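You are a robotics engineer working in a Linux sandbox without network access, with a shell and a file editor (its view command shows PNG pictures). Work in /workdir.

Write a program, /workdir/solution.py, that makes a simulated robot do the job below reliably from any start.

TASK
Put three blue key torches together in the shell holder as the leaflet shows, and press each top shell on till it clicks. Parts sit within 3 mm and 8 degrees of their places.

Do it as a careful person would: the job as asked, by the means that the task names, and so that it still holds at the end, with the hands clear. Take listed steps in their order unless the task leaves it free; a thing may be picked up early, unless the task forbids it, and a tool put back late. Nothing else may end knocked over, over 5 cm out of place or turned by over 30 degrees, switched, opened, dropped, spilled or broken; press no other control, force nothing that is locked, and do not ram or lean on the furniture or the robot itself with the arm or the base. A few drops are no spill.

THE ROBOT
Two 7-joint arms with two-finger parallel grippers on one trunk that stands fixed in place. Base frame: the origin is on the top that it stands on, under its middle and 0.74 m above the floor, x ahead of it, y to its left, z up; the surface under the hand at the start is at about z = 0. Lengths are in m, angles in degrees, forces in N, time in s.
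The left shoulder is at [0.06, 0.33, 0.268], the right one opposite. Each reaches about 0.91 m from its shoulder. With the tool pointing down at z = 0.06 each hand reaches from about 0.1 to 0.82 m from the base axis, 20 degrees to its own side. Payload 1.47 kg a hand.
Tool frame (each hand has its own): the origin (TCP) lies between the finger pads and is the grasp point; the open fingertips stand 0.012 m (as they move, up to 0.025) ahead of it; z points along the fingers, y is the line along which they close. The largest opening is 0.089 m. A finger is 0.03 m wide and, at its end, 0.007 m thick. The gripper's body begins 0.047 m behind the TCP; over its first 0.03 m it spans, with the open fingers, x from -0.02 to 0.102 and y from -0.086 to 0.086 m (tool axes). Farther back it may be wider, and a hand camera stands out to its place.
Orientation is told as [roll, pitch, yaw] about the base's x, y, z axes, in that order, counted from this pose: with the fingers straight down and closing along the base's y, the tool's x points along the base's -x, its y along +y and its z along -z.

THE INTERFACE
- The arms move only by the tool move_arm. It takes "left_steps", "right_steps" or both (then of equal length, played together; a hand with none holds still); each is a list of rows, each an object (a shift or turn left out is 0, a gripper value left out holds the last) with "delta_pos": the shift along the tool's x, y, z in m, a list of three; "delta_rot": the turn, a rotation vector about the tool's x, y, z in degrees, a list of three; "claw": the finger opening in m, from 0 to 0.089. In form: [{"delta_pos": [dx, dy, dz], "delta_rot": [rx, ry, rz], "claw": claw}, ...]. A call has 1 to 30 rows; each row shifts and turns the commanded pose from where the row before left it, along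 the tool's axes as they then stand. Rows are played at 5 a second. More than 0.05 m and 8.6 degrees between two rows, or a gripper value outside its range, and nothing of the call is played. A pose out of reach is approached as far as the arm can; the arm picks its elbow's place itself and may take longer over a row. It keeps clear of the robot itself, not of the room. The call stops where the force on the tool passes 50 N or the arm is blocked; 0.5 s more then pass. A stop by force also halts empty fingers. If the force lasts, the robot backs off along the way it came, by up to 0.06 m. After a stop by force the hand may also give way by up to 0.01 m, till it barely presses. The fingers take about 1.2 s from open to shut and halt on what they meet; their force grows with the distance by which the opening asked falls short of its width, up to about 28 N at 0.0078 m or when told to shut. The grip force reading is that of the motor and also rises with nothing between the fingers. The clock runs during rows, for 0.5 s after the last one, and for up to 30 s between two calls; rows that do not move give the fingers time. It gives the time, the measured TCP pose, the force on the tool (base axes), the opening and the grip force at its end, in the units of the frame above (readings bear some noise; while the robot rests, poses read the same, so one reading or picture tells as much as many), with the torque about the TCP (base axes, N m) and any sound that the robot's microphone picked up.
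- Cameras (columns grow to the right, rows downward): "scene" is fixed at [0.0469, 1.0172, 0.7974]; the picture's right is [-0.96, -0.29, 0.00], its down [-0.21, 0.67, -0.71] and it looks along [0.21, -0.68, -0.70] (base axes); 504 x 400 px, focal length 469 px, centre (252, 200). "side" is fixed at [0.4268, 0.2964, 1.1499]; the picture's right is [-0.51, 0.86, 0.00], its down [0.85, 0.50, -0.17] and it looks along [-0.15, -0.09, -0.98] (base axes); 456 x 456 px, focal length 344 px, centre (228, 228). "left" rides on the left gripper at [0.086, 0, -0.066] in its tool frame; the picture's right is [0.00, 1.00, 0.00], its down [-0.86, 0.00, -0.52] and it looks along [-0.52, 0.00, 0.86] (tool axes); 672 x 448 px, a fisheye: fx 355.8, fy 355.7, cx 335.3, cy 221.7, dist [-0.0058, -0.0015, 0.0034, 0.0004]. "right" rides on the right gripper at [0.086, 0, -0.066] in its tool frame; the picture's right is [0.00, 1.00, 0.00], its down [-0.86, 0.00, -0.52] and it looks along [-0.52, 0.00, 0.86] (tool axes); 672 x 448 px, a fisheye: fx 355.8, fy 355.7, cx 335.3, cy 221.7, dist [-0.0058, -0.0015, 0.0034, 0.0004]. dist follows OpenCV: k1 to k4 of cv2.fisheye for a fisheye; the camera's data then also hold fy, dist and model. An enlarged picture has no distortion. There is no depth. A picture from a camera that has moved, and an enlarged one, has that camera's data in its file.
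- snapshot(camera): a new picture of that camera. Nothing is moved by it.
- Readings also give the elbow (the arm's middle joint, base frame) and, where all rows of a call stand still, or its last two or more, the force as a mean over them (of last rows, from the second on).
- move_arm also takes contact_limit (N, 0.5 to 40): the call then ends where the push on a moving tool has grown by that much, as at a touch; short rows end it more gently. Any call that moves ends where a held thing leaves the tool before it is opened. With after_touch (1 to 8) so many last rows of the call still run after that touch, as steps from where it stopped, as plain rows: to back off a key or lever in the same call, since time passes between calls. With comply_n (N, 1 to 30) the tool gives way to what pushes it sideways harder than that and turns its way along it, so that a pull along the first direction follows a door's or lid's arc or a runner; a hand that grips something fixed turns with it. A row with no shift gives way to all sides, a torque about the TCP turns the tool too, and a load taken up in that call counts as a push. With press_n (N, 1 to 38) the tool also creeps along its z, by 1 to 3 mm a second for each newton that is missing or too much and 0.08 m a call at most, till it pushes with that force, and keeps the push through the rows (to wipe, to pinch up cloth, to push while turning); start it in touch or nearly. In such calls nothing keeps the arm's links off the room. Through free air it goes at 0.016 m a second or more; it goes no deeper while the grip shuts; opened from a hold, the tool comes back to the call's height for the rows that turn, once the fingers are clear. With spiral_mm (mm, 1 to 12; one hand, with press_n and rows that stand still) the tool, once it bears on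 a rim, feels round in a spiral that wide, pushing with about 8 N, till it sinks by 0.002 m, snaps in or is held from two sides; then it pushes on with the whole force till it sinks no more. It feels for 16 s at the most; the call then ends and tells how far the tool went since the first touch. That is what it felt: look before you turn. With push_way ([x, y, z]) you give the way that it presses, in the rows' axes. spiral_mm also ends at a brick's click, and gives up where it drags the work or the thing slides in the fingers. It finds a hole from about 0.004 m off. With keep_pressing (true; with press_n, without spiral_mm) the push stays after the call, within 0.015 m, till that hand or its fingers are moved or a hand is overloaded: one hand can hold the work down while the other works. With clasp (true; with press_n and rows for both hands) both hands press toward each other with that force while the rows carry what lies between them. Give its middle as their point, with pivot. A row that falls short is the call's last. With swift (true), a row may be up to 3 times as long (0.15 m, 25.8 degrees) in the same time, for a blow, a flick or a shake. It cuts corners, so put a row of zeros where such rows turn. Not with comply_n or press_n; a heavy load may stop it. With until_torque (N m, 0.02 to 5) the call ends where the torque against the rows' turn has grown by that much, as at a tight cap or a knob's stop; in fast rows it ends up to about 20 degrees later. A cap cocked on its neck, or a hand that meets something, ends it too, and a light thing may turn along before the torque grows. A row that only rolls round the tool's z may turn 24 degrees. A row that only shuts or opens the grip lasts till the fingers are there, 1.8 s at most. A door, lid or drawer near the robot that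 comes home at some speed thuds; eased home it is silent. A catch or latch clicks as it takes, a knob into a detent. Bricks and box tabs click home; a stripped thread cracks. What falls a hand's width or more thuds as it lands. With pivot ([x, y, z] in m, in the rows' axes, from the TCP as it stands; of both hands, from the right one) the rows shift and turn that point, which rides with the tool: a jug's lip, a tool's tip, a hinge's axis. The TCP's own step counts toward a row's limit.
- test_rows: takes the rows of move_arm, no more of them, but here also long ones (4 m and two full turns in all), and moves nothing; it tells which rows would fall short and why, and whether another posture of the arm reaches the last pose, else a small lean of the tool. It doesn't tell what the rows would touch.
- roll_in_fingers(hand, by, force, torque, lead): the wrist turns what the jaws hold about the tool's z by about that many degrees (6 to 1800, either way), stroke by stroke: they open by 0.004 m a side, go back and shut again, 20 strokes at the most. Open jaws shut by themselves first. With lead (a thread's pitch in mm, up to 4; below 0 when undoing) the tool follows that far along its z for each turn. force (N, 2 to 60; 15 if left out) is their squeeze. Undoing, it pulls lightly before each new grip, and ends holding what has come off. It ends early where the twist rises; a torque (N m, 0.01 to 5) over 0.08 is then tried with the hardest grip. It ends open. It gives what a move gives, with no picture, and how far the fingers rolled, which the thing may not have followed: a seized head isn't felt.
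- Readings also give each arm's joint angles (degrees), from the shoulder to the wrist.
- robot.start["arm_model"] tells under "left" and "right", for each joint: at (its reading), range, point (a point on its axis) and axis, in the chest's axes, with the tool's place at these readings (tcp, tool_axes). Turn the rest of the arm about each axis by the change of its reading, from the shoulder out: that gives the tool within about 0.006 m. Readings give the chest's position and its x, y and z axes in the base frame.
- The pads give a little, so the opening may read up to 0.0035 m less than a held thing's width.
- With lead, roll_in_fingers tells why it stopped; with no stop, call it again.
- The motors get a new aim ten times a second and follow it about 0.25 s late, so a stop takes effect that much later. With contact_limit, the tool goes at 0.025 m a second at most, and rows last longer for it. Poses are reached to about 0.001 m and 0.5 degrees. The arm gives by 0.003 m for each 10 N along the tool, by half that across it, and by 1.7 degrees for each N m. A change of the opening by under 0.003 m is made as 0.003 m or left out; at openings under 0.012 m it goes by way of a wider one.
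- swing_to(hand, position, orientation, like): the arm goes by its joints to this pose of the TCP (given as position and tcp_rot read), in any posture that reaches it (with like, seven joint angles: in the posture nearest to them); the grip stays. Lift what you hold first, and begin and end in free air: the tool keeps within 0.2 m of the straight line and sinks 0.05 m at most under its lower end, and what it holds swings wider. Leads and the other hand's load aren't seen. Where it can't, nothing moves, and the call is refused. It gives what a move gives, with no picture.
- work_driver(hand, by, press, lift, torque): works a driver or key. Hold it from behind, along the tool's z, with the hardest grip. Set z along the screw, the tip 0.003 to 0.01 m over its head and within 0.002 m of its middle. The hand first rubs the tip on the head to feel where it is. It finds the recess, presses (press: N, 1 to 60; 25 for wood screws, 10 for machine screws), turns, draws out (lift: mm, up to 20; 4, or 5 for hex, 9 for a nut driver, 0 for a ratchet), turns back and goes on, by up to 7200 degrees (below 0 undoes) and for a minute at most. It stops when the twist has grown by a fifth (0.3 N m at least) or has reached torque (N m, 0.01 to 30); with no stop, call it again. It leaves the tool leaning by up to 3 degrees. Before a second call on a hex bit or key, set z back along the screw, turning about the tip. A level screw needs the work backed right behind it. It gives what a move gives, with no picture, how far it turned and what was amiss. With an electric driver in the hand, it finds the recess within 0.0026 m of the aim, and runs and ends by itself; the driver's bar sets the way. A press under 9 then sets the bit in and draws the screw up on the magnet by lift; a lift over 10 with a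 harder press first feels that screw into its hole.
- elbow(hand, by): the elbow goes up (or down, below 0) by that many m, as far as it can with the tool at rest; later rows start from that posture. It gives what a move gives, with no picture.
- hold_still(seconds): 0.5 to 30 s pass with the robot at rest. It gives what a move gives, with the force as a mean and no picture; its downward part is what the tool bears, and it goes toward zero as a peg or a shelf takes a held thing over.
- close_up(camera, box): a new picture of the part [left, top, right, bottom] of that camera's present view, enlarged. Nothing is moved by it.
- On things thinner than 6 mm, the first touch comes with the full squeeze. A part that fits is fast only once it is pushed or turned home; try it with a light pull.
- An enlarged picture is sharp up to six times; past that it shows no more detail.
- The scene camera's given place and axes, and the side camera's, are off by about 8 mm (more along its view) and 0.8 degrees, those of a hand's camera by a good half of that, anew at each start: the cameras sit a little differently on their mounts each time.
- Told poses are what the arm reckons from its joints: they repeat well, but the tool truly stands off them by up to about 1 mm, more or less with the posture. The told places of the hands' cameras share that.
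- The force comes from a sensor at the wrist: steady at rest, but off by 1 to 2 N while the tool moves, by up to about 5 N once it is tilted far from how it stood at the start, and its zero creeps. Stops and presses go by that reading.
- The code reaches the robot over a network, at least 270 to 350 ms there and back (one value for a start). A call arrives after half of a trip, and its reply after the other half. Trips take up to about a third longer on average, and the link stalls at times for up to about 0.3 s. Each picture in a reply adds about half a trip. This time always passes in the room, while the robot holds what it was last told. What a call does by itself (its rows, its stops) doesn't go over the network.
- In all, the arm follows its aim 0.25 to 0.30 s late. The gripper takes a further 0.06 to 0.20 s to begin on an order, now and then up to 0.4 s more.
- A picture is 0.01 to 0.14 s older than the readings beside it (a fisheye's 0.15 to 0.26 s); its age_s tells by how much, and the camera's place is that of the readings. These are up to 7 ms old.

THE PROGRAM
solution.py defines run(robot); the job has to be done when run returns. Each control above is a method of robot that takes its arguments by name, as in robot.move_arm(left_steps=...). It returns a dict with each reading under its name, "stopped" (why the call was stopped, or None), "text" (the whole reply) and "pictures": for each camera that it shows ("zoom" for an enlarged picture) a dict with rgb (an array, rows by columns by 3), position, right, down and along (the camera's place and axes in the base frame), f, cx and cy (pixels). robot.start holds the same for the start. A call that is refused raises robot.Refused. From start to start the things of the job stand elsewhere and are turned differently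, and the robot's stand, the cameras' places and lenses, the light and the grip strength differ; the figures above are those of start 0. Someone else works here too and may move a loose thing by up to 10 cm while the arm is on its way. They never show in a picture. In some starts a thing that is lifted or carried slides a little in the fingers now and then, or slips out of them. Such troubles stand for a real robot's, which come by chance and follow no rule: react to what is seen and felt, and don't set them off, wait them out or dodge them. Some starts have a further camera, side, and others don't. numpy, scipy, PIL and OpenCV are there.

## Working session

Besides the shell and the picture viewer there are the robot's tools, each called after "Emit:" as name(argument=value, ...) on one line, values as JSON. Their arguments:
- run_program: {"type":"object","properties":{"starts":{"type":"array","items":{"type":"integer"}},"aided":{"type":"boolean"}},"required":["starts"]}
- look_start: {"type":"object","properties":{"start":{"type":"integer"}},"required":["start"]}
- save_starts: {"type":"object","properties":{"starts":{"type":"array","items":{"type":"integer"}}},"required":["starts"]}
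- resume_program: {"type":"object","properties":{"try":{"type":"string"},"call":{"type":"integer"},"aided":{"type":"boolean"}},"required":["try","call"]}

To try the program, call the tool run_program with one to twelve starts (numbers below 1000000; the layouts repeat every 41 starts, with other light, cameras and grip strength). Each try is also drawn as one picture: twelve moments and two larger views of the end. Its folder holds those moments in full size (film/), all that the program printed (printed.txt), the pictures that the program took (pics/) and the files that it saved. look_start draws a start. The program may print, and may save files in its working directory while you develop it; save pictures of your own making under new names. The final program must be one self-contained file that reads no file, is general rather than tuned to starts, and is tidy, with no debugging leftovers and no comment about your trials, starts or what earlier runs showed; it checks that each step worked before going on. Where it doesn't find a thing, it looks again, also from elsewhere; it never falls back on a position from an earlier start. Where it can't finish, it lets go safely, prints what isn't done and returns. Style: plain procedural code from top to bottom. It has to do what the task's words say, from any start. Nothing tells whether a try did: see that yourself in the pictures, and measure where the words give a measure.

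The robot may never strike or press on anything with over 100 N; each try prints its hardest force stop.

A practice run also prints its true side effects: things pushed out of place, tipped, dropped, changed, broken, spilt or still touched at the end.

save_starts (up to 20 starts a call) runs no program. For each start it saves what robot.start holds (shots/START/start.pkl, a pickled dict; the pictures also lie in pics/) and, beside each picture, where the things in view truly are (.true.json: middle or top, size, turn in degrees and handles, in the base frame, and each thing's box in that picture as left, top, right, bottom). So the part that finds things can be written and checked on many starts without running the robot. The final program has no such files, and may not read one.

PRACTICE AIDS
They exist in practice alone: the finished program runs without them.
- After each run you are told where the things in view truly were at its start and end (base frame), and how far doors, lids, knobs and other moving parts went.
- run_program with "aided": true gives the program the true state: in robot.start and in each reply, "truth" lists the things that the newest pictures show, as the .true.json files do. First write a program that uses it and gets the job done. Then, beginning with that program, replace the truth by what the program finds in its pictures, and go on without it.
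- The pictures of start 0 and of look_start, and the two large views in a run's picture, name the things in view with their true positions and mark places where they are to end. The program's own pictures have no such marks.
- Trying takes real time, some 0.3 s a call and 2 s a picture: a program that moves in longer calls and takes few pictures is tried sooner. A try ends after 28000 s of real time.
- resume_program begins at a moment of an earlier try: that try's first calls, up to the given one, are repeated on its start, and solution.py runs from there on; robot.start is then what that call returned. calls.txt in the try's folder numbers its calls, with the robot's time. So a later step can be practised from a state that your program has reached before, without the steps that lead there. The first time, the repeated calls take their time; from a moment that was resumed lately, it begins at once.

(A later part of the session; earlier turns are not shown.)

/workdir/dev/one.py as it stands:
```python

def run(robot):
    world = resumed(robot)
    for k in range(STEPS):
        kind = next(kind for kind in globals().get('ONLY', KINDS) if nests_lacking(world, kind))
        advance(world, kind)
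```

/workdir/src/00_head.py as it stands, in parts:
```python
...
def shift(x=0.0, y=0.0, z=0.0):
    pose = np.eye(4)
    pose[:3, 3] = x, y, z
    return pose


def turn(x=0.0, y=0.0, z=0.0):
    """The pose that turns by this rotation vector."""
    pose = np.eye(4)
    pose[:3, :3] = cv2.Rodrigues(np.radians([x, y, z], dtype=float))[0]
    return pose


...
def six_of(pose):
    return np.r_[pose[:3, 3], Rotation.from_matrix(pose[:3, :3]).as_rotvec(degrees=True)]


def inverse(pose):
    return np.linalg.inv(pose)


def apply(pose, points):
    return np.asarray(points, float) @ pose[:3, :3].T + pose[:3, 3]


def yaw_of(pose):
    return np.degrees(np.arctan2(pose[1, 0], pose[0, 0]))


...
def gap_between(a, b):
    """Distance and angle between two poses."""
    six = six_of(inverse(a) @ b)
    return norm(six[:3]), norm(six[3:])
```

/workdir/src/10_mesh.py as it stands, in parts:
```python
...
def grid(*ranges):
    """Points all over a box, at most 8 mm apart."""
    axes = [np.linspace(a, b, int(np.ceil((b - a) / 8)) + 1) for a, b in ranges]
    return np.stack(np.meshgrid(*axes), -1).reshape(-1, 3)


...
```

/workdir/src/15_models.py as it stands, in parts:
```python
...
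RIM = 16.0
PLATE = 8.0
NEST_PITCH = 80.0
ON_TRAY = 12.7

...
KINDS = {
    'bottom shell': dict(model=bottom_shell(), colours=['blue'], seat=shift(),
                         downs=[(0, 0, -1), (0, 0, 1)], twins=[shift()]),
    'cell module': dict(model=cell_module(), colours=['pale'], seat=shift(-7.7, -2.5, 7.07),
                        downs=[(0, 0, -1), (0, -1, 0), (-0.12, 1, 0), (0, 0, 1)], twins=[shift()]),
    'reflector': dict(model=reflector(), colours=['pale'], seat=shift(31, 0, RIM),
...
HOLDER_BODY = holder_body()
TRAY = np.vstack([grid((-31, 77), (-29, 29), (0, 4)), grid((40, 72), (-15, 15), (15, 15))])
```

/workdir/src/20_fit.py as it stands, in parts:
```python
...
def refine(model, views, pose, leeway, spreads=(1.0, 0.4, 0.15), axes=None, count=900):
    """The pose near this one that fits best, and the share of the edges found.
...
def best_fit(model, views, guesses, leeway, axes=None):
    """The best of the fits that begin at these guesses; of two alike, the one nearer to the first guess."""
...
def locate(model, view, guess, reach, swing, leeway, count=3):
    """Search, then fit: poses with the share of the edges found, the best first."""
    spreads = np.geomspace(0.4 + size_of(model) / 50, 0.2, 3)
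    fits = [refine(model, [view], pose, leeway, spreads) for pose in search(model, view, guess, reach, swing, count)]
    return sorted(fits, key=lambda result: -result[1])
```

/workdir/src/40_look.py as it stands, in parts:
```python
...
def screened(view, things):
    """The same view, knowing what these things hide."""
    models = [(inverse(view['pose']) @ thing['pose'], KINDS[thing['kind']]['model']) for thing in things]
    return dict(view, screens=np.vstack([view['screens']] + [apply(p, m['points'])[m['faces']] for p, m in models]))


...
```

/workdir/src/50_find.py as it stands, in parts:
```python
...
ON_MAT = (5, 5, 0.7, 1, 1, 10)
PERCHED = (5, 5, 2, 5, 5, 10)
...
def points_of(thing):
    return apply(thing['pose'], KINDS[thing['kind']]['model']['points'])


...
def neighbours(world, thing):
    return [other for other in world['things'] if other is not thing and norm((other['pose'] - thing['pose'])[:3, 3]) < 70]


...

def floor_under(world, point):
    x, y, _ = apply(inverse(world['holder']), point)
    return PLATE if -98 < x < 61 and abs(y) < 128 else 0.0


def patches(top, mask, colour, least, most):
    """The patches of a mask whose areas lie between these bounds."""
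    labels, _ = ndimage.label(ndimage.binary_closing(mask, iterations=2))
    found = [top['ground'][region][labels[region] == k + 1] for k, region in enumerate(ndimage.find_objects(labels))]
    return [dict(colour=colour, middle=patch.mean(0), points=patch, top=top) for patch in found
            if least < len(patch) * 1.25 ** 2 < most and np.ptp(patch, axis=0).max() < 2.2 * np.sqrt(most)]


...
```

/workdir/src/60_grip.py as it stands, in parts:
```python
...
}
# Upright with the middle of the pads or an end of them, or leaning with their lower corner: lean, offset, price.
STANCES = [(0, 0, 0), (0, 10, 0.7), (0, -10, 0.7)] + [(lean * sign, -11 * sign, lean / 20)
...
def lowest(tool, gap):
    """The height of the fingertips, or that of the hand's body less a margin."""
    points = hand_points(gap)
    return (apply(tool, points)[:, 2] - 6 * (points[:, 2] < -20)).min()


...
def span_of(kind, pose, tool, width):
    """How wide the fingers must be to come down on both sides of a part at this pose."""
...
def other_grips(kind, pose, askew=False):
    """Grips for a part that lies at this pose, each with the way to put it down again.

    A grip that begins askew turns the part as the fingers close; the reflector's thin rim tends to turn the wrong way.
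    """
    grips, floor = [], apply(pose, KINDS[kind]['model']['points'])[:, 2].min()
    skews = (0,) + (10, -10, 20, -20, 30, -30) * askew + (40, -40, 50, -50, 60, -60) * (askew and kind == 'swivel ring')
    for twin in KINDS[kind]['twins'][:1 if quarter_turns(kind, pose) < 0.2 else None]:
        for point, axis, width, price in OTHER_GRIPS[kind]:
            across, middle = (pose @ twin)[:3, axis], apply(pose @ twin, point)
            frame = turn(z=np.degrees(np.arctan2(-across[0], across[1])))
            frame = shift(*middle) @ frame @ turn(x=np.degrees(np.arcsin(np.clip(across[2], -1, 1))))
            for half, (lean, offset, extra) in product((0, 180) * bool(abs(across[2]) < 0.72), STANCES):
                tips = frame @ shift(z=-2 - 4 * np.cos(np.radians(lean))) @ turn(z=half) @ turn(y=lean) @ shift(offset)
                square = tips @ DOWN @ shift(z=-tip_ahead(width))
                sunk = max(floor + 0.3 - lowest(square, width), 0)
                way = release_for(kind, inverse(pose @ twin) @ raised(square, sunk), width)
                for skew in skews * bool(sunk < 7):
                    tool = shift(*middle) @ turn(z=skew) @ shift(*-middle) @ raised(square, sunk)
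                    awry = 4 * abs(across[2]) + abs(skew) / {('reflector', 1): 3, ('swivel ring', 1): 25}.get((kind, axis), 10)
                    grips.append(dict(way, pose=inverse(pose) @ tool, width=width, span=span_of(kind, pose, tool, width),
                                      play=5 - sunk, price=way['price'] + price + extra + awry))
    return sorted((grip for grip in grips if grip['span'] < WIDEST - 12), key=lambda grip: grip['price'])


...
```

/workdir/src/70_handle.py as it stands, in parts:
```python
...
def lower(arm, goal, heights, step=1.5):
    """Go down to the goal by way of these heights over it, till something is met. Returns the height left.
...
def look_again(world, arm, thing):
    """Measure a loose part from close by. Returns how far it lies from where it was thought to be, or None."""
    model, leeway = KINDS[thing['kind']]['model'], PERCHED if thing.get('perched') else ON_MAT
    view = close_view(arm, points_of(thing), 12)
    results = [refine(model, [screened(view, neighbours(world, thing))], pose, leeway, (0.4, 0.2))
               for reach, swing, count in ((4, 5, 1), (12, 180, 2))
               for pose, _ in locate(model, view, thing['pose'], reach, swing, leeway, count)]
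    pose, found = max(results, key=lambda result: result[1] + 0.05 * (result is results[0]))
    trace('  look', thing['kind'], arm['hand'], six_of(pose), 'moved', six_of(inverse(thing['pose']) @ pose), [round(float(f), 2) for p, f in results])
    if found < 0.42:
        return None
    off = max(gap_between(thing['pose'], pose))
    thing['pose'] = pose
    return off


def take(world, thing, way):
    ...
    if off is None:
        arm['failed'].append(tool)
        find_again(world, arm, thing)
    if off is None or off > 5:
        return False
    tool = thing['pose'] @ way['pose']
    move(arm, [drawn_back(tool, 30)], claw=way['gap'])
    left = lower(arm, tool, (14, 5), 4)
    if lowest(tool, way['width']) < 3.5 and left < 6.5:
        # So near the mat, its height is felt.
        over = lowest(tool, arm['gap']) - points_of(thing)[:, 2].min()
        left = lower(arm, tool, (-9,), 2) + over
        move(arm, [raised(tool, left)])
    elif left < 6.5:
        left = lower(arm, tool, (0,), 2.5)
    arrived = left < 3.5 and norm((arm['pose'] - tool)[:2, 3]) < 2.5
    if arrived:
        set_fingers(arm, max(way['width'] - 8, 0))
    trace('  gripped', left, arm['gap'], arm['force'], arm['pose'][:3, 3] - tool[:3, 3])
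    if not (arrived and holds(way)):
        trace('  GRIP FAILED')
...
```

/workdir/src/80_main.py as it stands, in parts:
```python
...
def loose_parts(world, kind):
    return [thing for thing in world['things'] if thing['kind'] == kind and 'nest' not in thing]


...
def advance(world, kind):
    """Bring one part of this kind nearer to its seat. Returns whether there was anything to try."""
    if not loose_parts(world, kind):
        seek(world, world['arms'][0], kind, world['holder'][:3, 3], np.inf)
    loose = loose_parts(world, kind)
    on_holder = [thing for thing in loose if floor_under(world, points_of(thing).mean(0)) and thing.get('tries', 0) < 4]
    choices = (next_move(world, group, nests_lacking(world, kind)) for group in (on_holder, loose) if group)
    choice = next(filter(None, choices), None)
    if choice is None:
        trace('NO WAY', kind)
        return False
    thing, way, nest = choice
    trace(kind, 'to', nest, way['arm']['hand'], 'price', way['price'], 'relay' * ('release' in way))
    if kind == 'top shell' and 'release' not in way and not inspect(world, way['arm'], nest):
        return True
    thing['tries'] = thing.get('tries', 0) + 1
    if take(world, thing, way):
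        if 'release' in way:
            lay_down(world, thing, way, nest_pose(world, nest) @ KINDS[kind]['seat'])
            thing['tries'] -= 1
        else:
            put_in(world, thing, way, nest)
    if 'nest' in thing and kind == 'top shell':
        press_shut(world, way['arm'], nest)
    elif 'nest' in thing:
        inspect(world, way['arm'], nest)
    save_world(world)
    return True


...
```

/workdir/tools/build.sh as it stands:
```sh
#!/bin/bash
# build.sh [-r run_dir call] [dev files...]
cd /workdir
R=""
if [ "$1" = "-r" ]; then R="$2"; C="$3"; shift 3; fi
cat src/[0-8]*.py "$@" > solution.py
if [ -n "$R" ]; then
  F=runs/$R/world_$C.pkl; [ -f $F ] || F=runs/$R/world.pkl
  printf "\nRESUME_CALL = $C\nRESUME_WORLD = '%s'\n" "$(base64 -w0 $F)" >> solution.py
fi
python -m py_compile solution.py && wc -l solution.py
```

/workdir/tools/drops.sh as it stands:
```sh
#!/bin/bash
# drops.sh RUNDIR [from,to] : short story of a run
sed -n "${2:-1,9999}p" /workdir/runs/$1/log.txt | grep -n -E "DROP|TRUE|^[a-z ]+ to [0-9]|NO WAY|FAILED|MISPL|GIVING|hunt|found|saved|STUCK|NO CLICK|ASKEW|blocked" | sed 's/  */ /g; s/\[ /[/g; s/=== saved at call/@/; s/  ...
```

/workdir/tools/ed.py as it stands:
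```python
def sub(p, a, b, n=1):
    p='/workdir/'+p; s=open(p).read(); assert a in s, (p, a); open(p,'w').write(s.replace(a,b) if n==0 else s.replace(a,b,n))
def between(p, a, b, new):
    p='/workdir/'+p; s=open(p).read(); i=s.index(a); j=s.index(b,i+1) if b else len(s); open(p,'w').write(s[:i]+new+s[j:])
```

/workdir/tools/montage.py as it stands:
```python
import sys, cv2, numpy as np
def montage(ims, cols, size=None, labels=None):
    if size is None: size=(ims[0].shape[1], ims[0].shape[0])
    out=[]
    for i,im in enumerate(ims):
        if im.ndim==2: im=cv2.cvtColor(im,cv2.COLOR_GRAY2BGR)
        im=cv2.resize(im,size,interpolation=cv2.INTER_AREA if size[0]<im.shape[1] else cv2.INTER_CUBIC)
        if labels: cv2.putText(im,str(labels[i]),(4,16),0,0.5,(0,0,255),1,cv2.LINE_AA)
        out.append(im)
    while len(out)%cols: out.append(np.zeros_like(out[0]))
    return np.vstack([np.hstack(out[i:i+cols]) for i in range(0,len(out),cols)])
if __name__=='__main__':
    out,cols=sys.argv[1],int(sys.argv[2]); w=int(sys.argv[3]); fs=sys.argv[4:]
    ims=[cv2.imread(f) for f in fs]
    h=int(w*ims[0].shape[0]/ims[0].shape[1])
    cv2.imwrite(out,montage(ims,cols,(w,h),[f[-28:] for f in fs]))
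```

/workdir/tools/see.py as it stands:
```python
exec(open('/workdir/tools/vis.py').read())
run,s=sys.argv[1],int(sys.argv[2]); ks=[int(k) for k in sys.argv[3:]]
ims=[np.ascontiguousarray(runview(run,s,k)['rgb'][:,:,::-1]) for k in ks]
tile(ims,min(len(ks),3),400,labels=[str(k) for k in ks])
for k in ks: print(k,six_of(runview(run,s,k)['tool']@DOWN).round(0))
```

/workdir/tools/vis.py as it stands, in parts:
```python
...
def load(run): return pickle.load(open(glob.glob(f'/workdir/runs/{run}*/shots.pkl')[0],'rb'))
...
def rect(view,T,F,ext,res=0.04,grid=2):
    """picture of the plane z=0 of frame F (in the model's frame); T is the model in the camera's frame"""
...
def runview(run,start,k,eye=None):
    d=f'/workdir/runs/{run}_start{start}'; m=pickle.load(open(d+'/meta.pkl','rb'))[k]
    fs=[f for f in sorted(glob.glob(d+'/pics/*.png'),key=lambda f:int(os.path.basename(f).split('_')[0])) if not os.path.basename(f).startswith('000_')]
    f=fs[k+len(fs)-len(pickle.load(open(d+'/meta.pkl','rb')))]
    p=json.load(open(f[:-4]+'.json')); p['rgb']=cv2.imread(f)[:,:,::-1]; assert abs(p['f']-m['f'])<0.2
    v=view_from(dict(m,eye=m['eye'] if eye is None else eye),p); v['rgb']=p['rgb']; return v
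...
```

Emit:
resume_program(try="067_start82", call=570, aided=true)

```text
start 82: the program ran to its end; ended at 1251 s after 12 calls; force stops 0; side effects: none; picture: runs/070_start82/film.png
truly, at the start (base frame, m): bottom shell middle [0.299, 0.538, 0.01], turned 149.0 degrees; cell module middle [0.462, 0.151, 0.009], turned 101.0 degrees; lamp reflector middle [0.245, 0.347, 0.012], turned -34.0 degrees; large button middle [0.395, 0.118, 0.004], turned 59.0 degrees; swivel ring middle [0.268, 0.071, 0.013], turned 0.0 degrees; bottom shell middle [0.493, 0.687, 0.01], turned -55.0 degrees; cell module middle [0.174, 0.293, 0.009], turned 59.0 degrees; lamp reflector middle [0.161, 0.054, 0.012], turned 130.0 degrees; large button middle [0.161, 0.561, 0.004], turned 88.0 degrees; swivel ring middle [0.268, 0.015, 0.013], turned 0.0 degrees; bottom shell middle [0.421, 0.503, 0.01], turned 121.0 degrees; cell module middle [0.113, 0.612, 0.009], turned 93.0 degrees; lamp reflector middle [0.451, -0.147, 0.012], turned 31.0 degrees; large button middle [0.148, 0.477, 0.004], turned -86.0 degrees; swivel ring middle [0.268, -0.041, 0.013], turned 0.0 degrees; top shell middle [0.179, 0.201, 0.008], turned -159.0 degrees
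truly, at the end (base frame, m): bottom shell middle [0.385, 0.192, 0.018], turned 1.0 degrees; cell module middle [0.378, 0.347, 0.024], turned 0.0 degrees; lamp reflector middle [0.416, 0.349, 0.024], turned 0.0 degrees; large button middle [0.393, 0.205, 0.024], turned -38.0 degrees; swivel ring middle [0.324, 0.275, 0.024], turned -1.0 degrees; bottom shell middle [0.385, 0.274, 0.018], turned -2.0 degrees; cell module middle [0.377, 0.268, 0.024], turned -3.0 degrees; lamp reflector middle [0.416, 0.27, 0.024], turned -2.0 degrees; large button middle [0.393, 0.287, 0.024], turned -42.0 degrees; swivel ring middle [0.324, 0.189, 0.024], turned 2.0 degrees; bottom shell middle [0.385, 0.353, 0.018], turned 0.0 degrees; cell module middle [0.377, 0.186, 0.024], turned 2.0 degrees; lamp reflector middle [0.416, 0.19, 0.024], turned 0.0 degrees; large button middle [0.393, 0.366, 0.024], turned -40.0 degrees; swivel ring middle [0.321, 0.112, 0.003], turned -22.0 degrees; top shell middle [0.179, 0.201, 0.008], turned -159.0 degrees
```

```bash
cd /workdir; cat runs/070_start82/log.txt | sed 's/  */ /g; s/\[ /[/g' | grep -v "opened" | cut -c1-150 | head -40
```

```text
swivel ring to 2 left price 3.61 relay
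[0] look swivel ring left [332.41 111.81 2.81 -1.6 -5. -29.03] moved [0.02 -1.54 -0.15 -0.22 0.81 -0.38] [0.77, 0.77, 0.59]
 lower 5 [0.52 0.16 5. ] [0.07 0.25 0.11] [-0.9 0.2 0.3] 68.9
 lower -9 [0.52 0.26 -4.4 ] [0.07 -0.15 0.12] [-1.7 0.4 1.9] 68.9
 gripped 0.95 21.6 [-0.03 1.07 2.51] [0.32 0.06 2.1 ]
 GRIP FAILED
=== saved at call 580 cpu 2.57
swivel ring to 2 left price 3.64 relay
[1] look swivel ring left [322.43 112.3 2.89 -0.98 -5.81 -21.9 ] moved [-8.92 -4.42 0.87 1.11 -0.68 7.08] [0.26, 0.72, 0.56]
=== saved at call 582 cpu 4.63
```

```bash
cd /workdir; python - <<'E'
exec(open('tools/ed.py').read())
between('src/60_grip.py',"                    awry = 4","    return sorted((grip",'''                    span = span_of(kind, pose, tool, width)
                    awry = 4 * abs(across[2]) + (span - width) / 8 + abs(skew) / SKEW_BORNE.get((kind, axis), 12)
                    grips.append(dict(way, pose=inverse(pose) @ tool, width=width, span=span, play=5 - sunk,
                                      price=way['price'] + price + extra + awry))
''')
sub('src/60_grip.py',"# Upright with the middle","""# A grip that begins askew turns the part as the fingers close. So many degrees of that add 1 to the price:
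# the reflector's thin rim tends to turn the wrong way, and the ring's loop is round.
SKEW_BORNE = {('reflector', 1): 3, ('swivel ring', 1): 25}
# Upright with the middle""")
sub('src/60_grip.py','''the way to put it down again.

    A grip that begins askew turns the part as the fingers close; the reflector's thin rim tends to turn the wrong way.
    """''','''the way to put it down again."""''')
E
echo "STEPS=2" > /tmp/n.py; tools/build.sh -r 067_start82 570 dev/log.py /tmp/n.py dev/one.py
```

```text
1974 solution.py
```

Emit:
resume_program(try="067_start82", call=570, aided=true)

```text
start 82: the program ran to its end; ended at 1284 s after 28 calls; force stops 0; side effects: none; picture: runs/071_start82/film.png
truly, at the start (base frame, m): bottom shell middle [0.299, 0.538, 0.01], turned 149.0 degrees; cell module middle [0.462, 0.151, 0.009], turned 101.0 degrees; lamp reflector middle [0.245, 0.347, 0.012], turned -34.0 degrees; large button middle [0.395, 0.118, 0.004], turned 59.0 degrees; swivel ring middle [0.268, 0.071, 0.013], turned 0.0 degrees; bottom shell middle [0.493, 0.687, 0.01], turned -55.0 degrees; cell module middle [0.174, 0.293, 0.009], turned 59.0 degrees; lamp reflector middle [0.161, 0.054, 0.012], turned 130.0 degrees; large button middle [0.161, 0.561, 0.004], turned 88.0 degrees; swivel ring middle [0.268, 0.015, 0.013], turned 0.0 degrees; bottom shell middle [0.421, 0.503, 0.01], turned 121.0 degrees; cell module middle [0.113, 0.612, 0.009], turned 93.0 degrees; lamp reflector middle [0.451, -0.147, 0.012], turned 31.0 degrees; large button middle [0.148, 0.477, 0.004], turned -86.0 degrees; swivel ring middle [0.268, -0.041, 0.013], turned 0.0 degrees; top shell middle [0.179, 0.201, 0.008], turned -159.0 degrees
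truly, at the end (base frame, m): bottom shell middle [0.385, 0.192, 0.018], turned 1.0 degrees; cell module middle [0.378, 0.347, 0.024], turned 0.0 degrees; lamp reflector middle [0.416, 0.349, 0.024], turned 0.0 degrees; large button middle [0.393, 0.205, 0.024], turned -38.0 degrees; swivel ring middle [0.324, 0.275, 0.024], turned -1.0 degrees; bottom shell middle [0.385, 0.274, 0.018], turned -2.0 degrees; cell module middle [0.377, 0.268, 0.024], turned -3.0 degrees; lamp reflector middle [0.416, 0.27, 0.024], turned -2.0 degrees; swivel ring middle [0.324, 0.189, 0.024], turned 2.0 degrees; bottom shell middle [0.385, 0.353, 0.018], turned 0.0 degrees; cell module middle [0.377, 0.186, 0.024], turned 2.0 degrees; lamp reflector middle [0.416, 0.19, 0.024], turned 0.0 degrees; swivel ring middle [0.299, 0.046, 0.007], turned 81.0 degrees; top shell middle [0.179, 0.201, 0.008], turned -159.0 degrees; top shell middle [0.435, 0.027, 0.008], turned -101.0 degrees; top shell middle [0.305, -0.167, 0.008], turned 33.0 degrees
```

```bash
cd /workdir; cat runs/071_start82/log.txt | sed 's/  */ /g; s/\[ /[/g' | grep -v "opened" | cut -c1-150 | head -40
```

```text
swivel ring to 2 left price 4.3 relay
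[0] look swivel ring left [333.19 112.63 3.12 -1.03 -5.45 -29.19] moved [0.33 -0.45 0.13 0.42 0.52 -0.57] [0.75, 0.75, 0.59]
 lower 5 [0.47 0.35 4.93] [-0.1 -0.19 0.24] [-1. 0.5 1. ] 42.1
 lower -9 [-0.03 -0.15 -0.37] [-0.1 -0.19 0.24] [-1.1 0. 1.7] 42.1
 gripped 0.95 28.9 [-0.91 0.49 0.69] [-0.03 0.15 0.43]
 >> stopped in row 1 (left hand): the held thing left the tool; the commanded pose is now the measured one []
 LOST swivel ring [207.07 85.31 50.01 1.75 -6.01 39.97] 21.6 time: 1244.8 ng left the tool; the commanded pose is now the measured one
[1] [2] [3] unwind left None [83.5, -21.6, -58.0, 148.6, 16.5, 49.9, -111.3] [359.7 -20.84 138.57 72.89 -0. 31. ]
[4] [5] confirm [299.69 46.89 5.57 0.62 -2.51 81.23] 0.59 0.57 rise 2.33 turned 3.87
 confirm [303.06 32.7 7.08 -14.66 -10.42 -54.88] 0.52 0.27 rise -0.34 turned 9.41
 confirm [295.97 30.99 4.89 1.9 0.27 -107.67] 0.53 0.46 rise 0.77 turned 6.64
 confirm [292.41 33.26 4.83 2.01 0.7 -137.52] 0.53 0.46 rise 1.15 turned 5.58
 confirm [305.29 34.25 5.03 1.27 -0.41 -33.67] 0.53 0.36 rise 2.48 turned 9.99
hunt swivel ring [292.7 72.1 18. ] 45 [(0.58), (0.3), (0.46), (0.48), (0.35)] [299.61 47.13 7.9 0.62 -2.51 81.23]
=== saved at call 595 cpu 8.1
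swivel ring to 2 left price 4.31 relay
[6] look swivel ring left [296.6 56.53 11.27 0.41 -6.05 80.01] moved [8.95 4.34 3.12 -2.29 -2.33 -1.14] [0.49, 0.49, 0.41]
=== saved at call 598 cpu 10.09
```

```bash
cd /workdir; grep -n "" runs/071_start82/calls.txt | sed -n 575,590p | cut -c1-160; python tools/see.py 071 82 4 5 6
```

```text
575:575 1233.5 s move_arm
576:576 1235.3 s move_arm
577:577 1236.4 s move_arm
578:578 1238.9 s move_arm
579:579 1241.0 s move_arm
580:580 1244.0 s move_arm
581:581 1244.8 s move_arm
582:582 1246.5 s move_arm
583:583 1248.2 s move_arm
584:584 1252.3 s move_arm
585:585 1252.6 s snapshot
586:586 1256.0 s move_arm
587:587 1256.3 s snapshot
588:588 1258.7 s move_arm
589:589 1259.0 s close_up
590:590 1261.1 s move_arm
4 [318. 102. 139. -14.  29.  51.]
5 [318. 102. 139. -14.  29.  51.]
6 [290.  72.  78. -24. -31. -76.]
```

View /workdir/v/m.png

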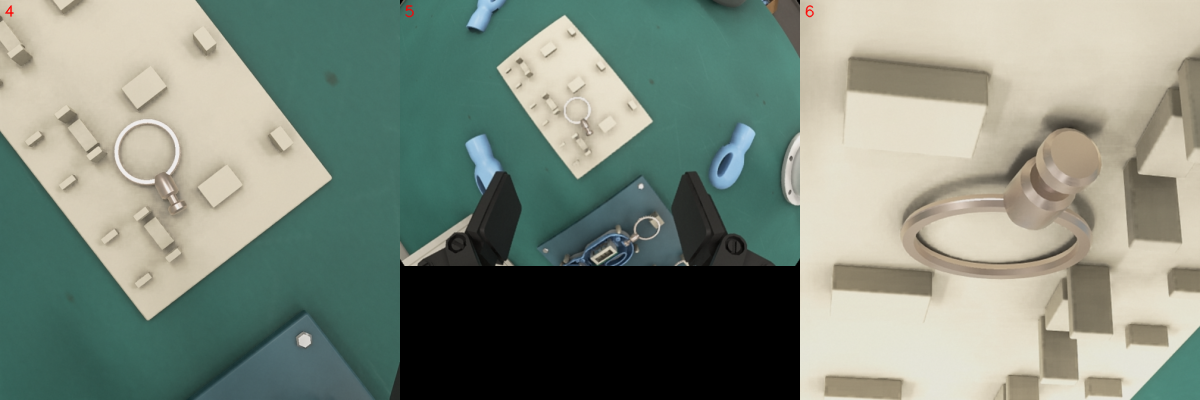

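```bash
cd /workdir; cat > /tmp/t.py <<'E'
exec(open('/workdir/tools/vis.py').read())
w=pickle.load(open('runs/071_start82/world_595.pkl','rb'))
ring=loose_parts(w,'swivel ring')[0]; m=KINDS['swivel ring']['model']
v=runview('071',82,6)
for lee in (PERCHED,ON_MAT,(1,1,1,3,3,3)):
    p,f=best_fit(m,[v],[ring['pose']],lee); print(six_of(p),f)
tr=w['trays'][2]; tr=shift(*tr[:2,3])@turn(z=yaw_of(tr)); print(six_of(tr))
ims=[]
for k in (3,4):
    v=runview('071',82,k); print(k,apply(inverse(tr),v['pose'][:3,3]))
    ims.append(rect(v,inverse(v['pose'])@tr,shift(z=4),(-40,85,-35,35),0.15,10))
cv2.imwrite('v/m.png',np.vstack(ims))
E
python /tmp/t.py
```

```text
[299.22  47.35   7.27   3.69  -4.58  81.31] 0.7906748719599019
[299.22  47.34   7.26   3.69  -4.58  81.31] 0.7905519600288324
[299.21  47.36   7.27   3.7   -4.58  81.31] 0.7899942566791259
[269.7   71.79   0.     0.     0.     0.77]
3 [-47.39 -88.42 204.16]
4 [ 21.62  -1.3  236.89]
```

View /workdir/v/m.png

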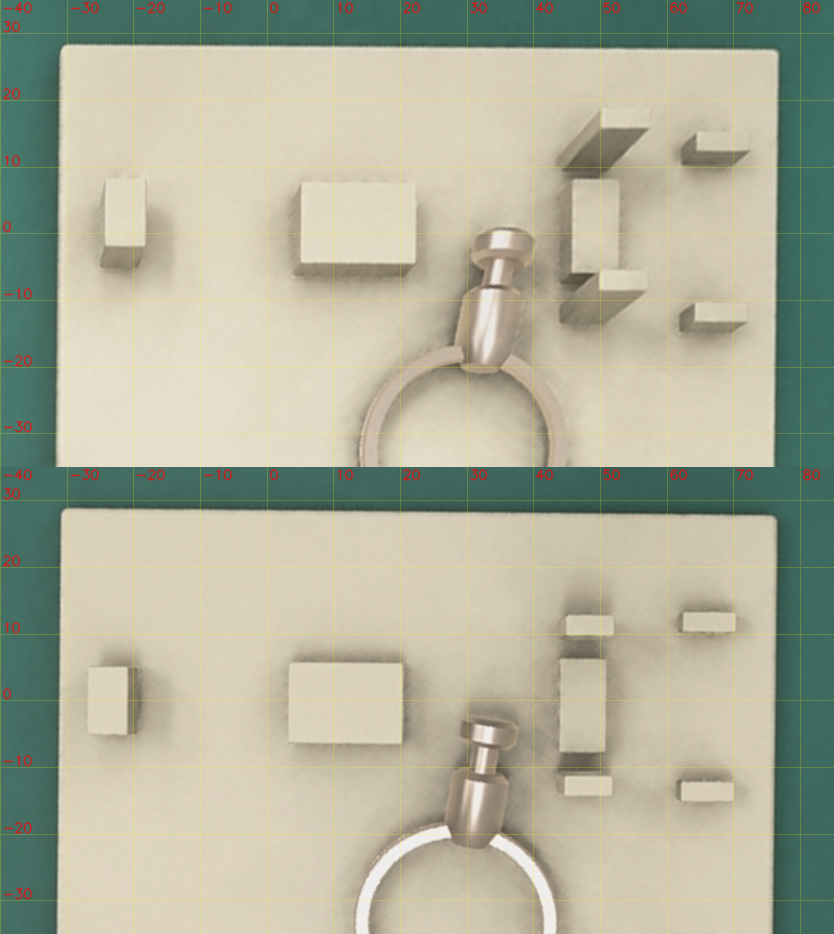

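```bash
cd /workdir; grep -n "^def grid" -A8 src/10_mesh.py; python - <<'E'
exec(open('tools/ed.py').read())
sub('src/15_models.py',"TRAY = np.vstack([grid((-31, 77), (-29, 29), (0, 4)), grid((40, 72), (-15, 15), (15, 15))])",
"""TRAY = np.vstack([grid((-31, 77), (-29, 29), (0, BOARD)), grid((-25, -19), (-5, 5), (8, 11.7)), grid((3, 20), (-6, 6), (8.5, 8.5)),
                  grid((43, 50), (-12.5, 12.5), (8, 17)), grid((61, 70), (-13.5, 13.5), (8, 8))])""")
sub('src/15_models.py',"PLATE = 8.0\n","PLATE = 8.0\nBOARD = 4.0\n")
between('src/50_find.py',"def floor_under","def patches",'''def floor_under(world, point):
    """The height of the holder's plate, the tray's board or the mat, whichever lies under this point."""
    for pose, body, height in [(world['holder'], HOLDER_BODY, PLATE)] + [(tray, TRAY, BOARD) for tray in world['trays']]:
        place = apply(inverse(pose), point)[:2]
        if (body[:, :2].min(0) < place).all() and (place < body[:, :2].max(0)).all():
            return height
    return 0.0


''')
sub('src/80_main.py',"if floor_under(world, points_of(thing).mean(0)) and thing","if floor_under(world, points_of(thing).mean(0)) == PLATE and thing")
sub('src/70_handle.py','''    if lowest(tool, way['width']) < 3.5 and left < 6.5:
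        # So near the mat, its height is felt.
        over = lowest(tool, arm['gap']) - points_of(thing)[:, 2].min()
        left = lower(arm, tool, (-9,), 2) + over
''','''    floor, underside = floor_under(world, tool[:3, 3]), points_of(thing)[:, 2].min()
    if lowest(tool, way['width']) < floor + 3.5 and underside < floor + 2.5 and left < 6.5:
        # So near to what the part lies on, the height is felt.
        left = lower(arm, tool, (-9,), 2) + lowest(tool, arm['gap']) - underside
''')
sub('src/70_handle.py',"floor_under(world, tool[:3, 3])","floor_under(world, points_of(thing).mean(0))")
between('src/70_handle.py',"    results = [refine(model, [screened","    pose, found = max(results",'''    clear = [screened(view, neighbours(world, thing))]
    results = [best_fit(model, clear, [thing['pose']], leeway)]
    results += [refine(model, clear, pose, leeway, (0.4, 0.2)) for reach, swing, count in ((4, 5, 1), (12, 180, 2))
                for pose, _ in locate(model, view, thing['pose'], reach, swing, leeway, count)]
''')
sub('src/70_handle.py',"result[1] + 0.05 * (result is results[0]))","result[1] + 0.05 * (max(gap_between(thing['pose'], result[0])) < 6))")
E
echo "STEPS=3" > /tmp/n.py; tools/build.sh -r 071_start82 595 dev/log.py /tmp/n.py dev/one.py
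```

```text
41:def grid(*ranges):
42-    """Points all over a box, at most 8 mm apart."""
43-    axes = [np.linspace(a, b, int(np.ceil((b - a) / 8)) + 1) for a, b in ranges]
44-    return np.stack(np.meshgrid(*axes), -1).reshape(-1, 3)
45-
46-
47-def prism(line, z0, z1):
48-    return loft([wire(line, z)[0] for z in (z0, z1)], caps=True)
49-
1981 solution.py
```

Emit:
resume_program(try="071_start82", call=595, aided=true)

```text
start 82: the program ran to its end; ended at 1392 s after 45 calls; force stops 0; side effects: none; picture: runs/072_start82/film.png
truly, at the start (base frame, m): bottom shell middle [0.299, 0.538, 0.01], turned 149.0 degrees; cell module middle [0.462, 0.151, 0.009], turned 101.0 degrees; lamp reflector middle [0.245, 0.347, 0.012], turned -34.0 degrees; large button middle [0.395, 0.118, 0.004], turned 59.0 degrees; swivel ring middle [0.268, 0.071, 0.013], turned 0.0 degrees; bottom shell middle [0.493, 0.687, 0.01], turned -55.0 degrees; cell module middle [0.174, 0.293, 0.009], turned 59.0 degrees; lamp reflector middle [0.161, 0.054, 0.012], turned 130.0 degrees; large button middle [0.161, 0.561, 0.004], turned 88.0 degrees; swivel ring middle [0.268, 0.015, 0.013], turned 0.0 degrees; bottom shell middle [0.421, 0.503, 0.01], turned 121.0 degrees; cell module middle [0.113, 0.612, 0.009], turned 93.0 degrees; lamp reflector middle [0.451, -0.147, 0.012], turned 31.0 degrees; large button middle [0.148, 0.477, 0.004], turned -86.0 degrees; swivel ring middle [0.268, -0.041, 0.013], turned 0.0 degrees; top shell middle [0.179, 0.201, 0.008], turned -159.0 degrees
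truly, at the end (base frame, m): bottom shell middle [0.385, 0.192, 0.018], turned 1.0 degrees; cell module middle [0.378, 0.347, 0.024], turned 0.0 degrees; lamp reflector middle [0.416, 0.349, 0.024], turned 0.0 degrees; large button middle [0.393, 0.205, 0.024], turned -38.0 degrees; swivel ring middle [0.324, 0.275, 0.024], turned -1.0 degrees; bottom shell middle [0.385, 0.274, 0.018], turned -2.0 degrees; cell module middle [0.377, 0.268, 0.024], turned -3.0 degrees; lamp reflector middle [0.416, 0.27, 0.024], turned -2.0 degrees; swivel ring middle [0.324, 0.189, 0.024], turned 2.0 degrees; bottom shell middle [0.385, 0.353, 0.018], turned 0.0 degrees; cell module middle [0.377, 0.186, 0.024], turned 2.0 degrees; lamp reflector middle [0.416, 0.19, 0.024], turned 0.0 degrees; swivel ring middle [0.286, 0.04, 0.007], turned 58.0 degrees; top shell middle [0.179, 0.201, 0.008], turned -159.0 degrees; top shell middle [0.435, 0.027, 0.008], turned -101.0 degrees; top shell middle [0.305, -0.167, 0.008], turned 33.0 degrees
```

```bash
cd /workdir; cat runs/072_start82/log.txt | sed 's/  */ /g; s/\[ /[/g' | grep -v "opened" | cut -c1-150 | head -50
```

```text
swivel ring to 2 left price 4.31 relay
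[0] look swivel ring left [299.4 46.99 7.11 3.7 -4.48 81.26] moved [-0.2 0.2 -0.78 0.97 -3.21 0.03] [0.78, 0.49, 0.49, 0.39]
 lower 5 [-0.67 -0.23 4.9 ] [-0.17 0.15 -0.1 ] [-1.1 0.8 0.1] 42.4
 lower -9 [-0.37 -0.03 -0.1 ] [0.03 0.15 -0.1 ] [-1.5 0.6 2. ] 42.4
 gripped 0.24 26.8 [-1.82 1.33 3.92] [0.43 -0.03 1.5 ]
 >> stopped in row 3 (left hand): the held thing left the tool; the commanded pose is now the measured one []
 LOST swivel ring [297.78 55.52 23.51 3.82 -4.46 80.9 ] 18.7 time: 1292.4 ng left the tool; the commanded pose is now the measured one
[1] [2] [3] identify pale [348.51 258.82] [('cell', (0.25)), ('cell', (0.24)), ('cell', (0.21)), ('refl', (0.28)), ('refl', (0.21)), ('refl', (0.21)),
[4] unwind left None [49.1, -36.9, -65.6, 158.5, -4.3, 46.4, -99.9] [315.92 17.42 113.57 68.72 0. 31. ]
[5] [6] confirm [362.34 268.46 20.74 -7.4 -7.63 1.83] 0.21 0.21 rise -0.23 turned 7.06
 confirm [362.32 267.91 8.87 17.55 17.38 5.92] 0.2 0.19 rise -4.24 turned 3.77
hunt swivel ring [348.51 258.82 18. ] 20 [(0.17)] [362.36 268.48 20.51 -7.4 -7.63 1.83]
 confirm [366.1 272.54 19.42 18.05 124.99 -117.08] 0.44 0.23 rise -6.02 turned 11.76
 confirm [344.03 275.17 32.83 -83.08 12.53 155.41] 0.29 0.13 rise 0.58 turned 2.8
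 confirm [357.96 266.99 26.05 20.02 -44.14 16.38] 0.3 0.26 rise 11.48 turned 11.65
 confirm [366.3 272.09 21.45 -37.54 -92.57 -95.67] 0.25 0.23 rise -4.85 turned 8.33
 confirm [360. 261.19 39.04 48.76 -56.39 73.3 ] 0.25 0.25 rise 3.16 turned 11.38
hunt swivel ring [348.51 258.82 18. ] 20 [(0.2), (0.21), (0.14), (0.17), (0.13)] [344.04 275.12 33.42 -83.08 12.53 155.41]
[7] [8] [9] confirm [299.77 43.95 5.86 0.76 -2.37 83.9 ] 0.61 0.57 rise 2.51 turned 4.41
 confirm [302.28 29.03 7.42 -15.1 -12.17 -64.86] 0.53 0.27 rise -0.82 turned 9.75
 confirm [303.53 29. 5.09 1.41 -0.08 -55.83] 0.52 0.45 rise 3.51 turned 7.85
 confirm [304.97 41.29 5.14 0.37 -1.17 42.5 ] 0.51 0.43 rise 3.34 turned 6.81
 confirm [292.79 30.33 5. 1.71 0.93 -138.41] 0.52 0.47 rise 2.14 turned 5.67
hunt swivel ring [292.7 72.1 18. ] 45 [(0.59), (0.3), (0.43), (0.43), (0.48)] [299.7 44.24 8.36 0.76 -2.37 83.9 ]
=== saved at call 625 cpu 51.62
swivel ring to 2 left price 4.45 relay
[10] look swivel ring left [299.86 44.8 6.89 4.55 -5.75 83.93] moved [0.52 -0.08 -1.49 0.51 -4.61 0.08] [0.82, 0.83, 0.83, 0.64]
 lower 5 [0.13 -0.46 4.74] [0.31 0.09 -0.01] [-0.8 0.5 0.4] 41.1
 lower -9 [0.33 -0.16 1.04] [0.21 -0.01 0. ] [-1.5 0.9 1.3] 41.6
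 >> stopped in row 2 (left hand): the held thing left the tool; the commanded pose is now the measured one []
 gripped 0.45 21.3 [-1.23 1.28 3.42] [0.83 -0.36 1.84]
 GRIP FAILED
=== saved at call 635 cpu 53.76
 asked left [244.99 -23.88 31.86 117.7 -0.48 48. ] 29.8 41.9 5.34 every row is in reach
swivel ring to 2 left price 5.34 relay
 unwind first left [28.0, -10.8, 33.1, 159.8, 117.6, 5.8, -120.7] [223.59 -43.76 78.3 156.98 -3.22 31.72]
[11] look swivel ring left [290.06 32.3 6.17 4.38 -2.17 -3.97] moved [-13.44 8.45 0.91 -2.79 0.62 -87.9 ] [0.11, 0.15, 0.62, 0.41]
=== saved at call 640 cpu 55.71
```

```bash
cd /workdir; python - <<'E'
exec(open('tools/ed.py').read())
sub('src/60_grip.py','''                tips = frame @ shift(z=-2 - 4 * np.cos(np.radians(lean))) @ turn(z=half) @ turn(y=lean) @ shift(offset)
''','''                if kind == 'swivel ring' and lean:
                    # Only the very corner of a leaning finger gets as low as the loop.
                    offset, extra = 1.3 * offset, 1.5 * extra
                tips = frame @ shift(z=-2 - 4 * np.cos(np.radians(lean))) @ turn(z=half) @ turn(y=lean) @ shift(offset)
''')
E
echo "STEPS=3" > /tmp/n.py; tools/build.sh -r 071_start82 595 dev/log.py /tmp/n.py dev/one.py
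```

```text
1984 solution.py
```

Emit:
resume_program(try="071_start82", call=595, aided=true)

```text
start 82: the program ran to its end; ended at 1344 s after 39 calls; force stops 0; side effects: none; picture: runs/073_start82/film.png
truly, at the start (base frame, m): bottom shell middle [0.299, 0.538, 0.01], turned 149.0 degrees; cell module middle [0.462, 0.151, 0.009], turned 101.0 degrees; lamp reflector middle [0.245, 0.347, 0.012], turned -34.0 degrees; large button middle [0.395, 0.118, 0.004], turned 59.0 degrees; swivel ring middle [0.268, 0.071, 0.013], turned 0.0 degrees; bottom shell middle [0.493, 0.687, 0.01], turned -55.0 degrees; cell module middle [0.174, 0.293, 0.009], turned 59.0 degrees; lamp reflector middle [0.161, 0.054, 0.012], turned 130.0 degrees; large button middle [0.161, 0.561, 0.004], turned 88.0 degrees; swivel ring middle [0.268, 0.015, 0.013], turned 0.0 degrees; bottom shell middle [0.421, 0.503, 0.01], turned 121.0 degrees; cell module middle [0.113, 0.612, 0.009], turned 93.0 degrees; lamp reflector middle [0.451, -0.147, 0.012], turned 31.0 degrees; large button middle [0.148, 0.477, 0.004], turned -86.0 degrees; swivel ring middle [0.268, -0.041, 0.013], turned 0.0 degrees; top shell middle [0.179, 0.201, 0.008], turned -159.0 degrees
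truly, at the end (base frame, m): bottom shell middle [0.385, 0.192, 0.018], turned 1.0 degrees; cell module middle [0.378, 0.347, 0.024], turned 0.0 degrees; lamp reflector middle [0.416, 0.349, 0.024], turned 0.0 degrees; large button middle [0.393, 0.205, 0.024], turned -38.0 degrees; swivel ring middle [0.324, 0.275, 0.024], turned -1.0 degrees; bottom shell middle [0.385, 0.274, 0.018], turned -2.0 degrees; cell module middle [0.377, 0.268, 0.024], turned -3.0 degrees; lamp reflector middle [0.416, 0.27, 0.024], turned -2.0 degrees; large button middle [0.393, 0.287, 0.024], turned -42.0 degrees; swivel ring middle [0.324, 0.189, 0.024], turned 2.0 degrees; bottom shell middle [0.385, 0.353, 0.018], turned 0.0 degrees; cell module middle [0.377, 0.186, 0.024], turned 2.0 degrees; lamp reflector middle [0.416, 0.19, 0.024], turned 0.0 degrees; large button middle [0.393, 0.366, 0.024], turned -40.0 degrees; swivel ring middle [0.324, 0.352, 0.024], turned 0.0 degrees; top shell middle [0.179, 0.201, 0.008], turned -159.0 degrees
```

```bash
cd /workdir; cat runs/073_start82/log.txt | sed 's/  */ /g; s/\[ /[/g' | grep -v "opened\|confirm" | cut -c1-150 | head -50
```

```text
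swivel ring to 2 left price 5.28 relay
[0] look swivel ring left [299.87 46.83 6.55 -0.67 -1.84 81.25] moved [-0.32 -0.27 -1.35 -0.5 1.25 0.03] [0.7, 0.7, 0.7, 0.6]
 lower 5 [0.53 -0.31 4.99] [0.08 0.08 0.29] [-0.8 1. 0.5] 41.1
 lower -9 [0.23 -0.11 0.19] [0.04 -0.02 0.21] [-1.1 1.3 1.2] 41.6
 gripped 1.55 29.1 [-1.16 1.28 0.37] [0.33 -0.01 1.19]
 lower 5 [-0.34 -0.12 5.08] [-0.05 -0.22 -0.08] [-1. 0.4 1.1] 28.9
 lower -6 [0.36 -0.72 -0.02] [-0.05 -0.22 -0.08] [-0.7 0.4 1.1] 28.9
 laid swivel ring [189.9 115.52 2.8 0.77 -6.05 -30.1 ]
=== saved at call 611 cpu 2.59
swivel ring to 2 left price 0.3 
[1] look swivel ring left [190.27 115.9 2.55 -1.45 -4.73 -29.81] moved [0.08 -4.1 -0.95 -3.05 1.24 -29.89] [0.53, 0.51, 0.66, 0.51]
=== saved at call 613 cpu 3.82
swivel ring to 2 left price 0.3 
[2] look swivel ring left [190.27 115.5 2.82 -1.24 -4.98 -29.79] moved [0.22 -0.34 0.26 0.27 -0.19 0.01] [0.69, 0.68, 0.67, 0.51]
 lower 5 [0.09 0.24 5.19] [0.11 -0.08 -0.3 ] [-0.9 0.3 0.4] 41.6
 lower -9 [0.29 0.34 -0.21] [0.11 -0.08 -0.3 ] [-1. 0.9 1.6] 41.6
 gripped 1.08 28.9 [-0.99 0.47 0.72] [0.19 -0.06 0.69]
[3] held [0.17 0.06 0.07 0.18 -0.25 0.05] 0.81 gap 28.9
 grip off 0 0.09 0.4
[4] nest 2 [0.71 -0.22 -0.25 -0.15 0.27 -0.13] 0.73
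 lower 5.5 [0.08 -0.05 5.55] [-0.02 0.08 -0.16] [-0.7 1. 0.4] 28.9
 lower -3 [0.08 -0.05 -0.45] [0. -0.02 0.04] [-1.1 0.7 1.3] 28.9
 left swivel ring -0.45 spare 0 nudge (0, 0)
[5] nest 2 [0.93 -0.77 -0.18 -0.07 0.2 -0.14] 0.72
 check bottom shell [0.93 -0.75 -0.18 -0.02 0.2 -0.14] 0.72 
 check cell module [-0.35 0.16 -1.3 0.18 0.01 -0.23] 0.73 
 check reflector [-0.55 -0.01 -1.59 1.69 -0.13 0.13] 0.75 
 check button [0.27 -0.36 -0.03 0.84 -0.95 -0.77] 0.62 
 check swivel ring [-0.95 0.39 -1.22 0.26 0.75 0.07] 0.48 
=== saved at call 634 cpu 11.53
```

```bash
cd /workdir; echo "STEPS=5" > /tmp/n.py; tools/build.sh -r 067_start91 492 dev/log.py /tmp/n.py dev/one.py; tools/drops.sh 067_start85 | tail -22 | cut -c1-130
```

```text
1984 solution.py
603:button to 2 left price 5.0 relay 605:@ 838
606:button to 2 left price 5.25 relay 608:@ 840
609:button to 2 left price 5.59 relay 618:@ 855
619:button to 2 left price 5.0 relay 628:@ 871
629:button to 2 left price 5.0 relay 631:@ 873
632:button to 2 left price 5.15 relay 634:@ 875
635:button to 2 left price 5.04 relay 644:@ 890
645:swivel ring to 0 left price 0.0 
653: FORCED DROP swivel ring [327.7 183. 73.1]
658: found swivel ring [380.1 151.83 11.16 -1.96 -6.89 -18.61] -18.58 0.8
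659: TRUE [([304.0, 72.0, 13.0], -3.0, 0), ([301.0, 16.0, 13.0], -3.0, 0), ([379.0, 152.0, 11.0], -21.0, 5)] 660:@ 911
661:swivel ring to 0 left price 0.0  678:@ 931
679:swivel ring to 1 left price 0.06  696:@ 951
697:top shell to 0 left price 0.0 
710: FORCED DROP top shell [370.5 191.8 65.1]
718:hunt top shell [374.35 189.85 18. ] 45 [(0.72), (0.28), (0.13), (0.18), (0.2)] [389.04 189.26 15.58 -6.08 -2.71 -2.08]
719: TRUE [([483.0, 346.0, 8.0], 73.0, 0)] 720:@ 978
721:top shell to 0 left price 0.07 
735: MISPLACED button
736: MISPLACED cell module
737: MISPLACED reflector
738:top shell to 1 left price 1.29  762:@ 1021
```

Emit:
resume_program(try="067_start91", call=492, aided=true)

```text
start 91: the program ran to its end; ended at 1150 s after 61 calls; force stops 1, the hardest at 58 N; side effects: none; picture: runs/074_start91/film.png
truly, at the start (base frame, m): bottom shell middle [0.004, 0.502, 0.01], turned -165.0 degrees; cell module middle [0.314, 0.596, 0.009], turned 79.0 degrees; large button middle [0.438, 0.47, 0.004], turned 18.0 degrees; swivel ring middle [0.227, 0.009, 0.013], turned 4.0 degrees; bottom shell middle [0.245, 0.476, 0.01], turned 3.0 degrees; cell module middle [0.438, 0.359, 0.009], turned 16.0 degrees; lamp reflector middle [0.171, 0.089, 0.011], turned -55.0 degrees; large button middle [0.564, 0.462, 0.004], turned -131.0 degrees; swivel ring middle [0.231, -0.047, 0.013], turned 4.0 degrees; bottom shell middle [0.377, 0.483, 0.01], turned 90.0 degrees; cell module middle [0.431, 0.252, 0.009], turned 152.0 degrees; lamp reflector middle [0.195, 0.167, 0.012], turned -137.0 degrees; large button middle [0.097, 0.469, 0.004], turned -10.0 degrees; swivel ring middle [0.235, -0.102, 0.013], turned 4.0 degrees; top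 shell middle [0.395, 0.0, 0.008], turned -16.0 degrees; top shell middle [0.451, -0.145, 0.008], turned 161.0 degrees
truly, at the end (base frame, m): bottom shell middle [0.335, 0.303, 0.018], turned 0.0 degrees; cell module middle [0.327, 0.297, 0.024], turned 0.0 degrees; lamp reflector middle [0.365, 0.299, 0.024], turned 0.0 degrees; swivel ring middle [0.227, 0.009, 0.013], turned 4.0 degrees; bottom shell middle [0.335, 0.222, 0.018], turned 1.0 degrees; cell module middle [0.327, 0.216, 0.024], turned 0.0 degrees; lamp reflector middle [0.366, 0.219, 0.024], turned 1.0 degrees; large button middle [0.651, 0.507, 0.004], turned -125.0 degrees; swivel ring middle [0.231, -0.047, 0.013], turned 4.0 degrees; bottom shell middle [0.334, 0.142, 0.018], turned 0.0 degrees; cell module middle [0.326, 0.136, 0.024], turned 0.0 degrees; lamp reflector middle [0.365, 0.139, 0.024], turned 2.0 degrees; swivel ring middle [0.235, -0.102, 0.013], turned 4.0 degrees; top shell middle [0.395, 0.0, 0.008], turned -16.0 degrees; top shell middle [0.451, -0.145, 0.008], turned 161.0 degrees; top shell middle [0.304, -0.244, 0.008], turned 52.0 degrees
```

```bash
cd /workdir; cat runs/074_start91/log.txt | sed 's/  */ /g; s/\[ /[/g' | grep -v "opened\|confirm\|lower\|check" | cut -c1-150 | head -50
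```

```text
 asked left [399.56 43.49 26.77 46.54 0. 58. ] 13.1 25.12 6.69 every row is in reach
button to 1 left price 6.69 relay
 unwind left None [-90.9, 29.9, 43.0, 127.5, 18.7, 75.4, -146.0] [450.49 49.95 75.44 40.08 0. 58. ]
[0] look button left [350.81 376.52 6.2 -90.62 -0.41 0.28] moved [0.81 -0.2 0.3 -0.62 -0.41 -0.09] [0.83, 0.83, 0.83, 0.83]
 gripped -0.66 12.7 [1.17 -0.44 0.36] [-0.33 -0.24 -0.56]
 laid button [350.58 378.36 2.87 -20.02 0.26 -0.16]
=== saved at call 514 cpu 2.53
button to 1 left price 0.0 
[1] look button left [350.06 378.23 0.39 -0.08 -1.48 -1.15] moved [0.06 -1.72 0.39 -0.08 -1.48 -1.18] [0.85, 0.85, 0.85, 0.53]
 gripped 0.16 11.5 [0.89 -0.41 0.16] [0.33 0.5 -0.43]
[2] held [0.04 0.52 -0.18 -0.42 1.11 -0.11] 0.77 gap 11.5
 grip off 2.74 0.12 0.92
[3] nest 1 [-0.04 -1.02 0.24 -0.03 0.02 -0.63] 0.66
 left button 1.89 spare 2.74 nudge (0, 0)
[4] nest 1 [0.75 -1.53 0.02 -0.08 0.05 0.87] 0.72
=== saved at call 535 cpu 9.13
 asked left [432.8 40.03 25.63 99.28 -0.46 58. ] 13.1 19.18 10.77 every row is in reach
button to 2 left price 10.77 relay
[5] look button left [564.22 461.16 -1.14 0.04 -0.13 -130.87] moved [0.85 0.92 0.04 -0.15 -0.4 -0.4 ] [0.87, 0.86, 0.86, 0.26]
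 gripped 0.62 4.3 [0.36 -0.35 0.54] [-0.03 -0.91 0.49]
 GRIP FAILED
=== saved at call 546 cpu 10.51
 asked left [550.7 38.71 25.62 70.42 0.01 58. ] 13.1 19.66 11.7 every row is in reach
button to 2 left price 11.7 relay
[6] look button left [563.27 462.34 -1.19 -0.49 -0.75 -133.47] moved [-0.28 -1.49 -0.05 0.27 -0.59 -2.6 ] [0.05, 0.04, 0.05, 0.04]
[7] [8] identify pink [649.73 507.76] [('butt', (0.81)), ('butt', (0.23)), ('butt', (0.2)), ('butt', (0.42)), ('butt', (0.35)), ('butt', (0.35)), ('bu
 found button [650.2 508.38 -0.59 0.01 0.03 -124.47] -124.47 0.81
=== saved at call 552 cpu 13.4
button to 2 left price 0.8 
 >> stopped in row 14 (left hand): the force on the tool passed its limit at 58 N (the readings are from after the stop); the commanded pose is now th
 FELL SHORT left [627.56 17.6 74.13 217.93 -0.02 0.02] [-28.0, 19.7, 14.9, 77.2, -8.7, 77.1, 39.1] ((257.4492877697023), (8.363097279098755)) stopped 
=== saved at call 553 cpu 13.46
```

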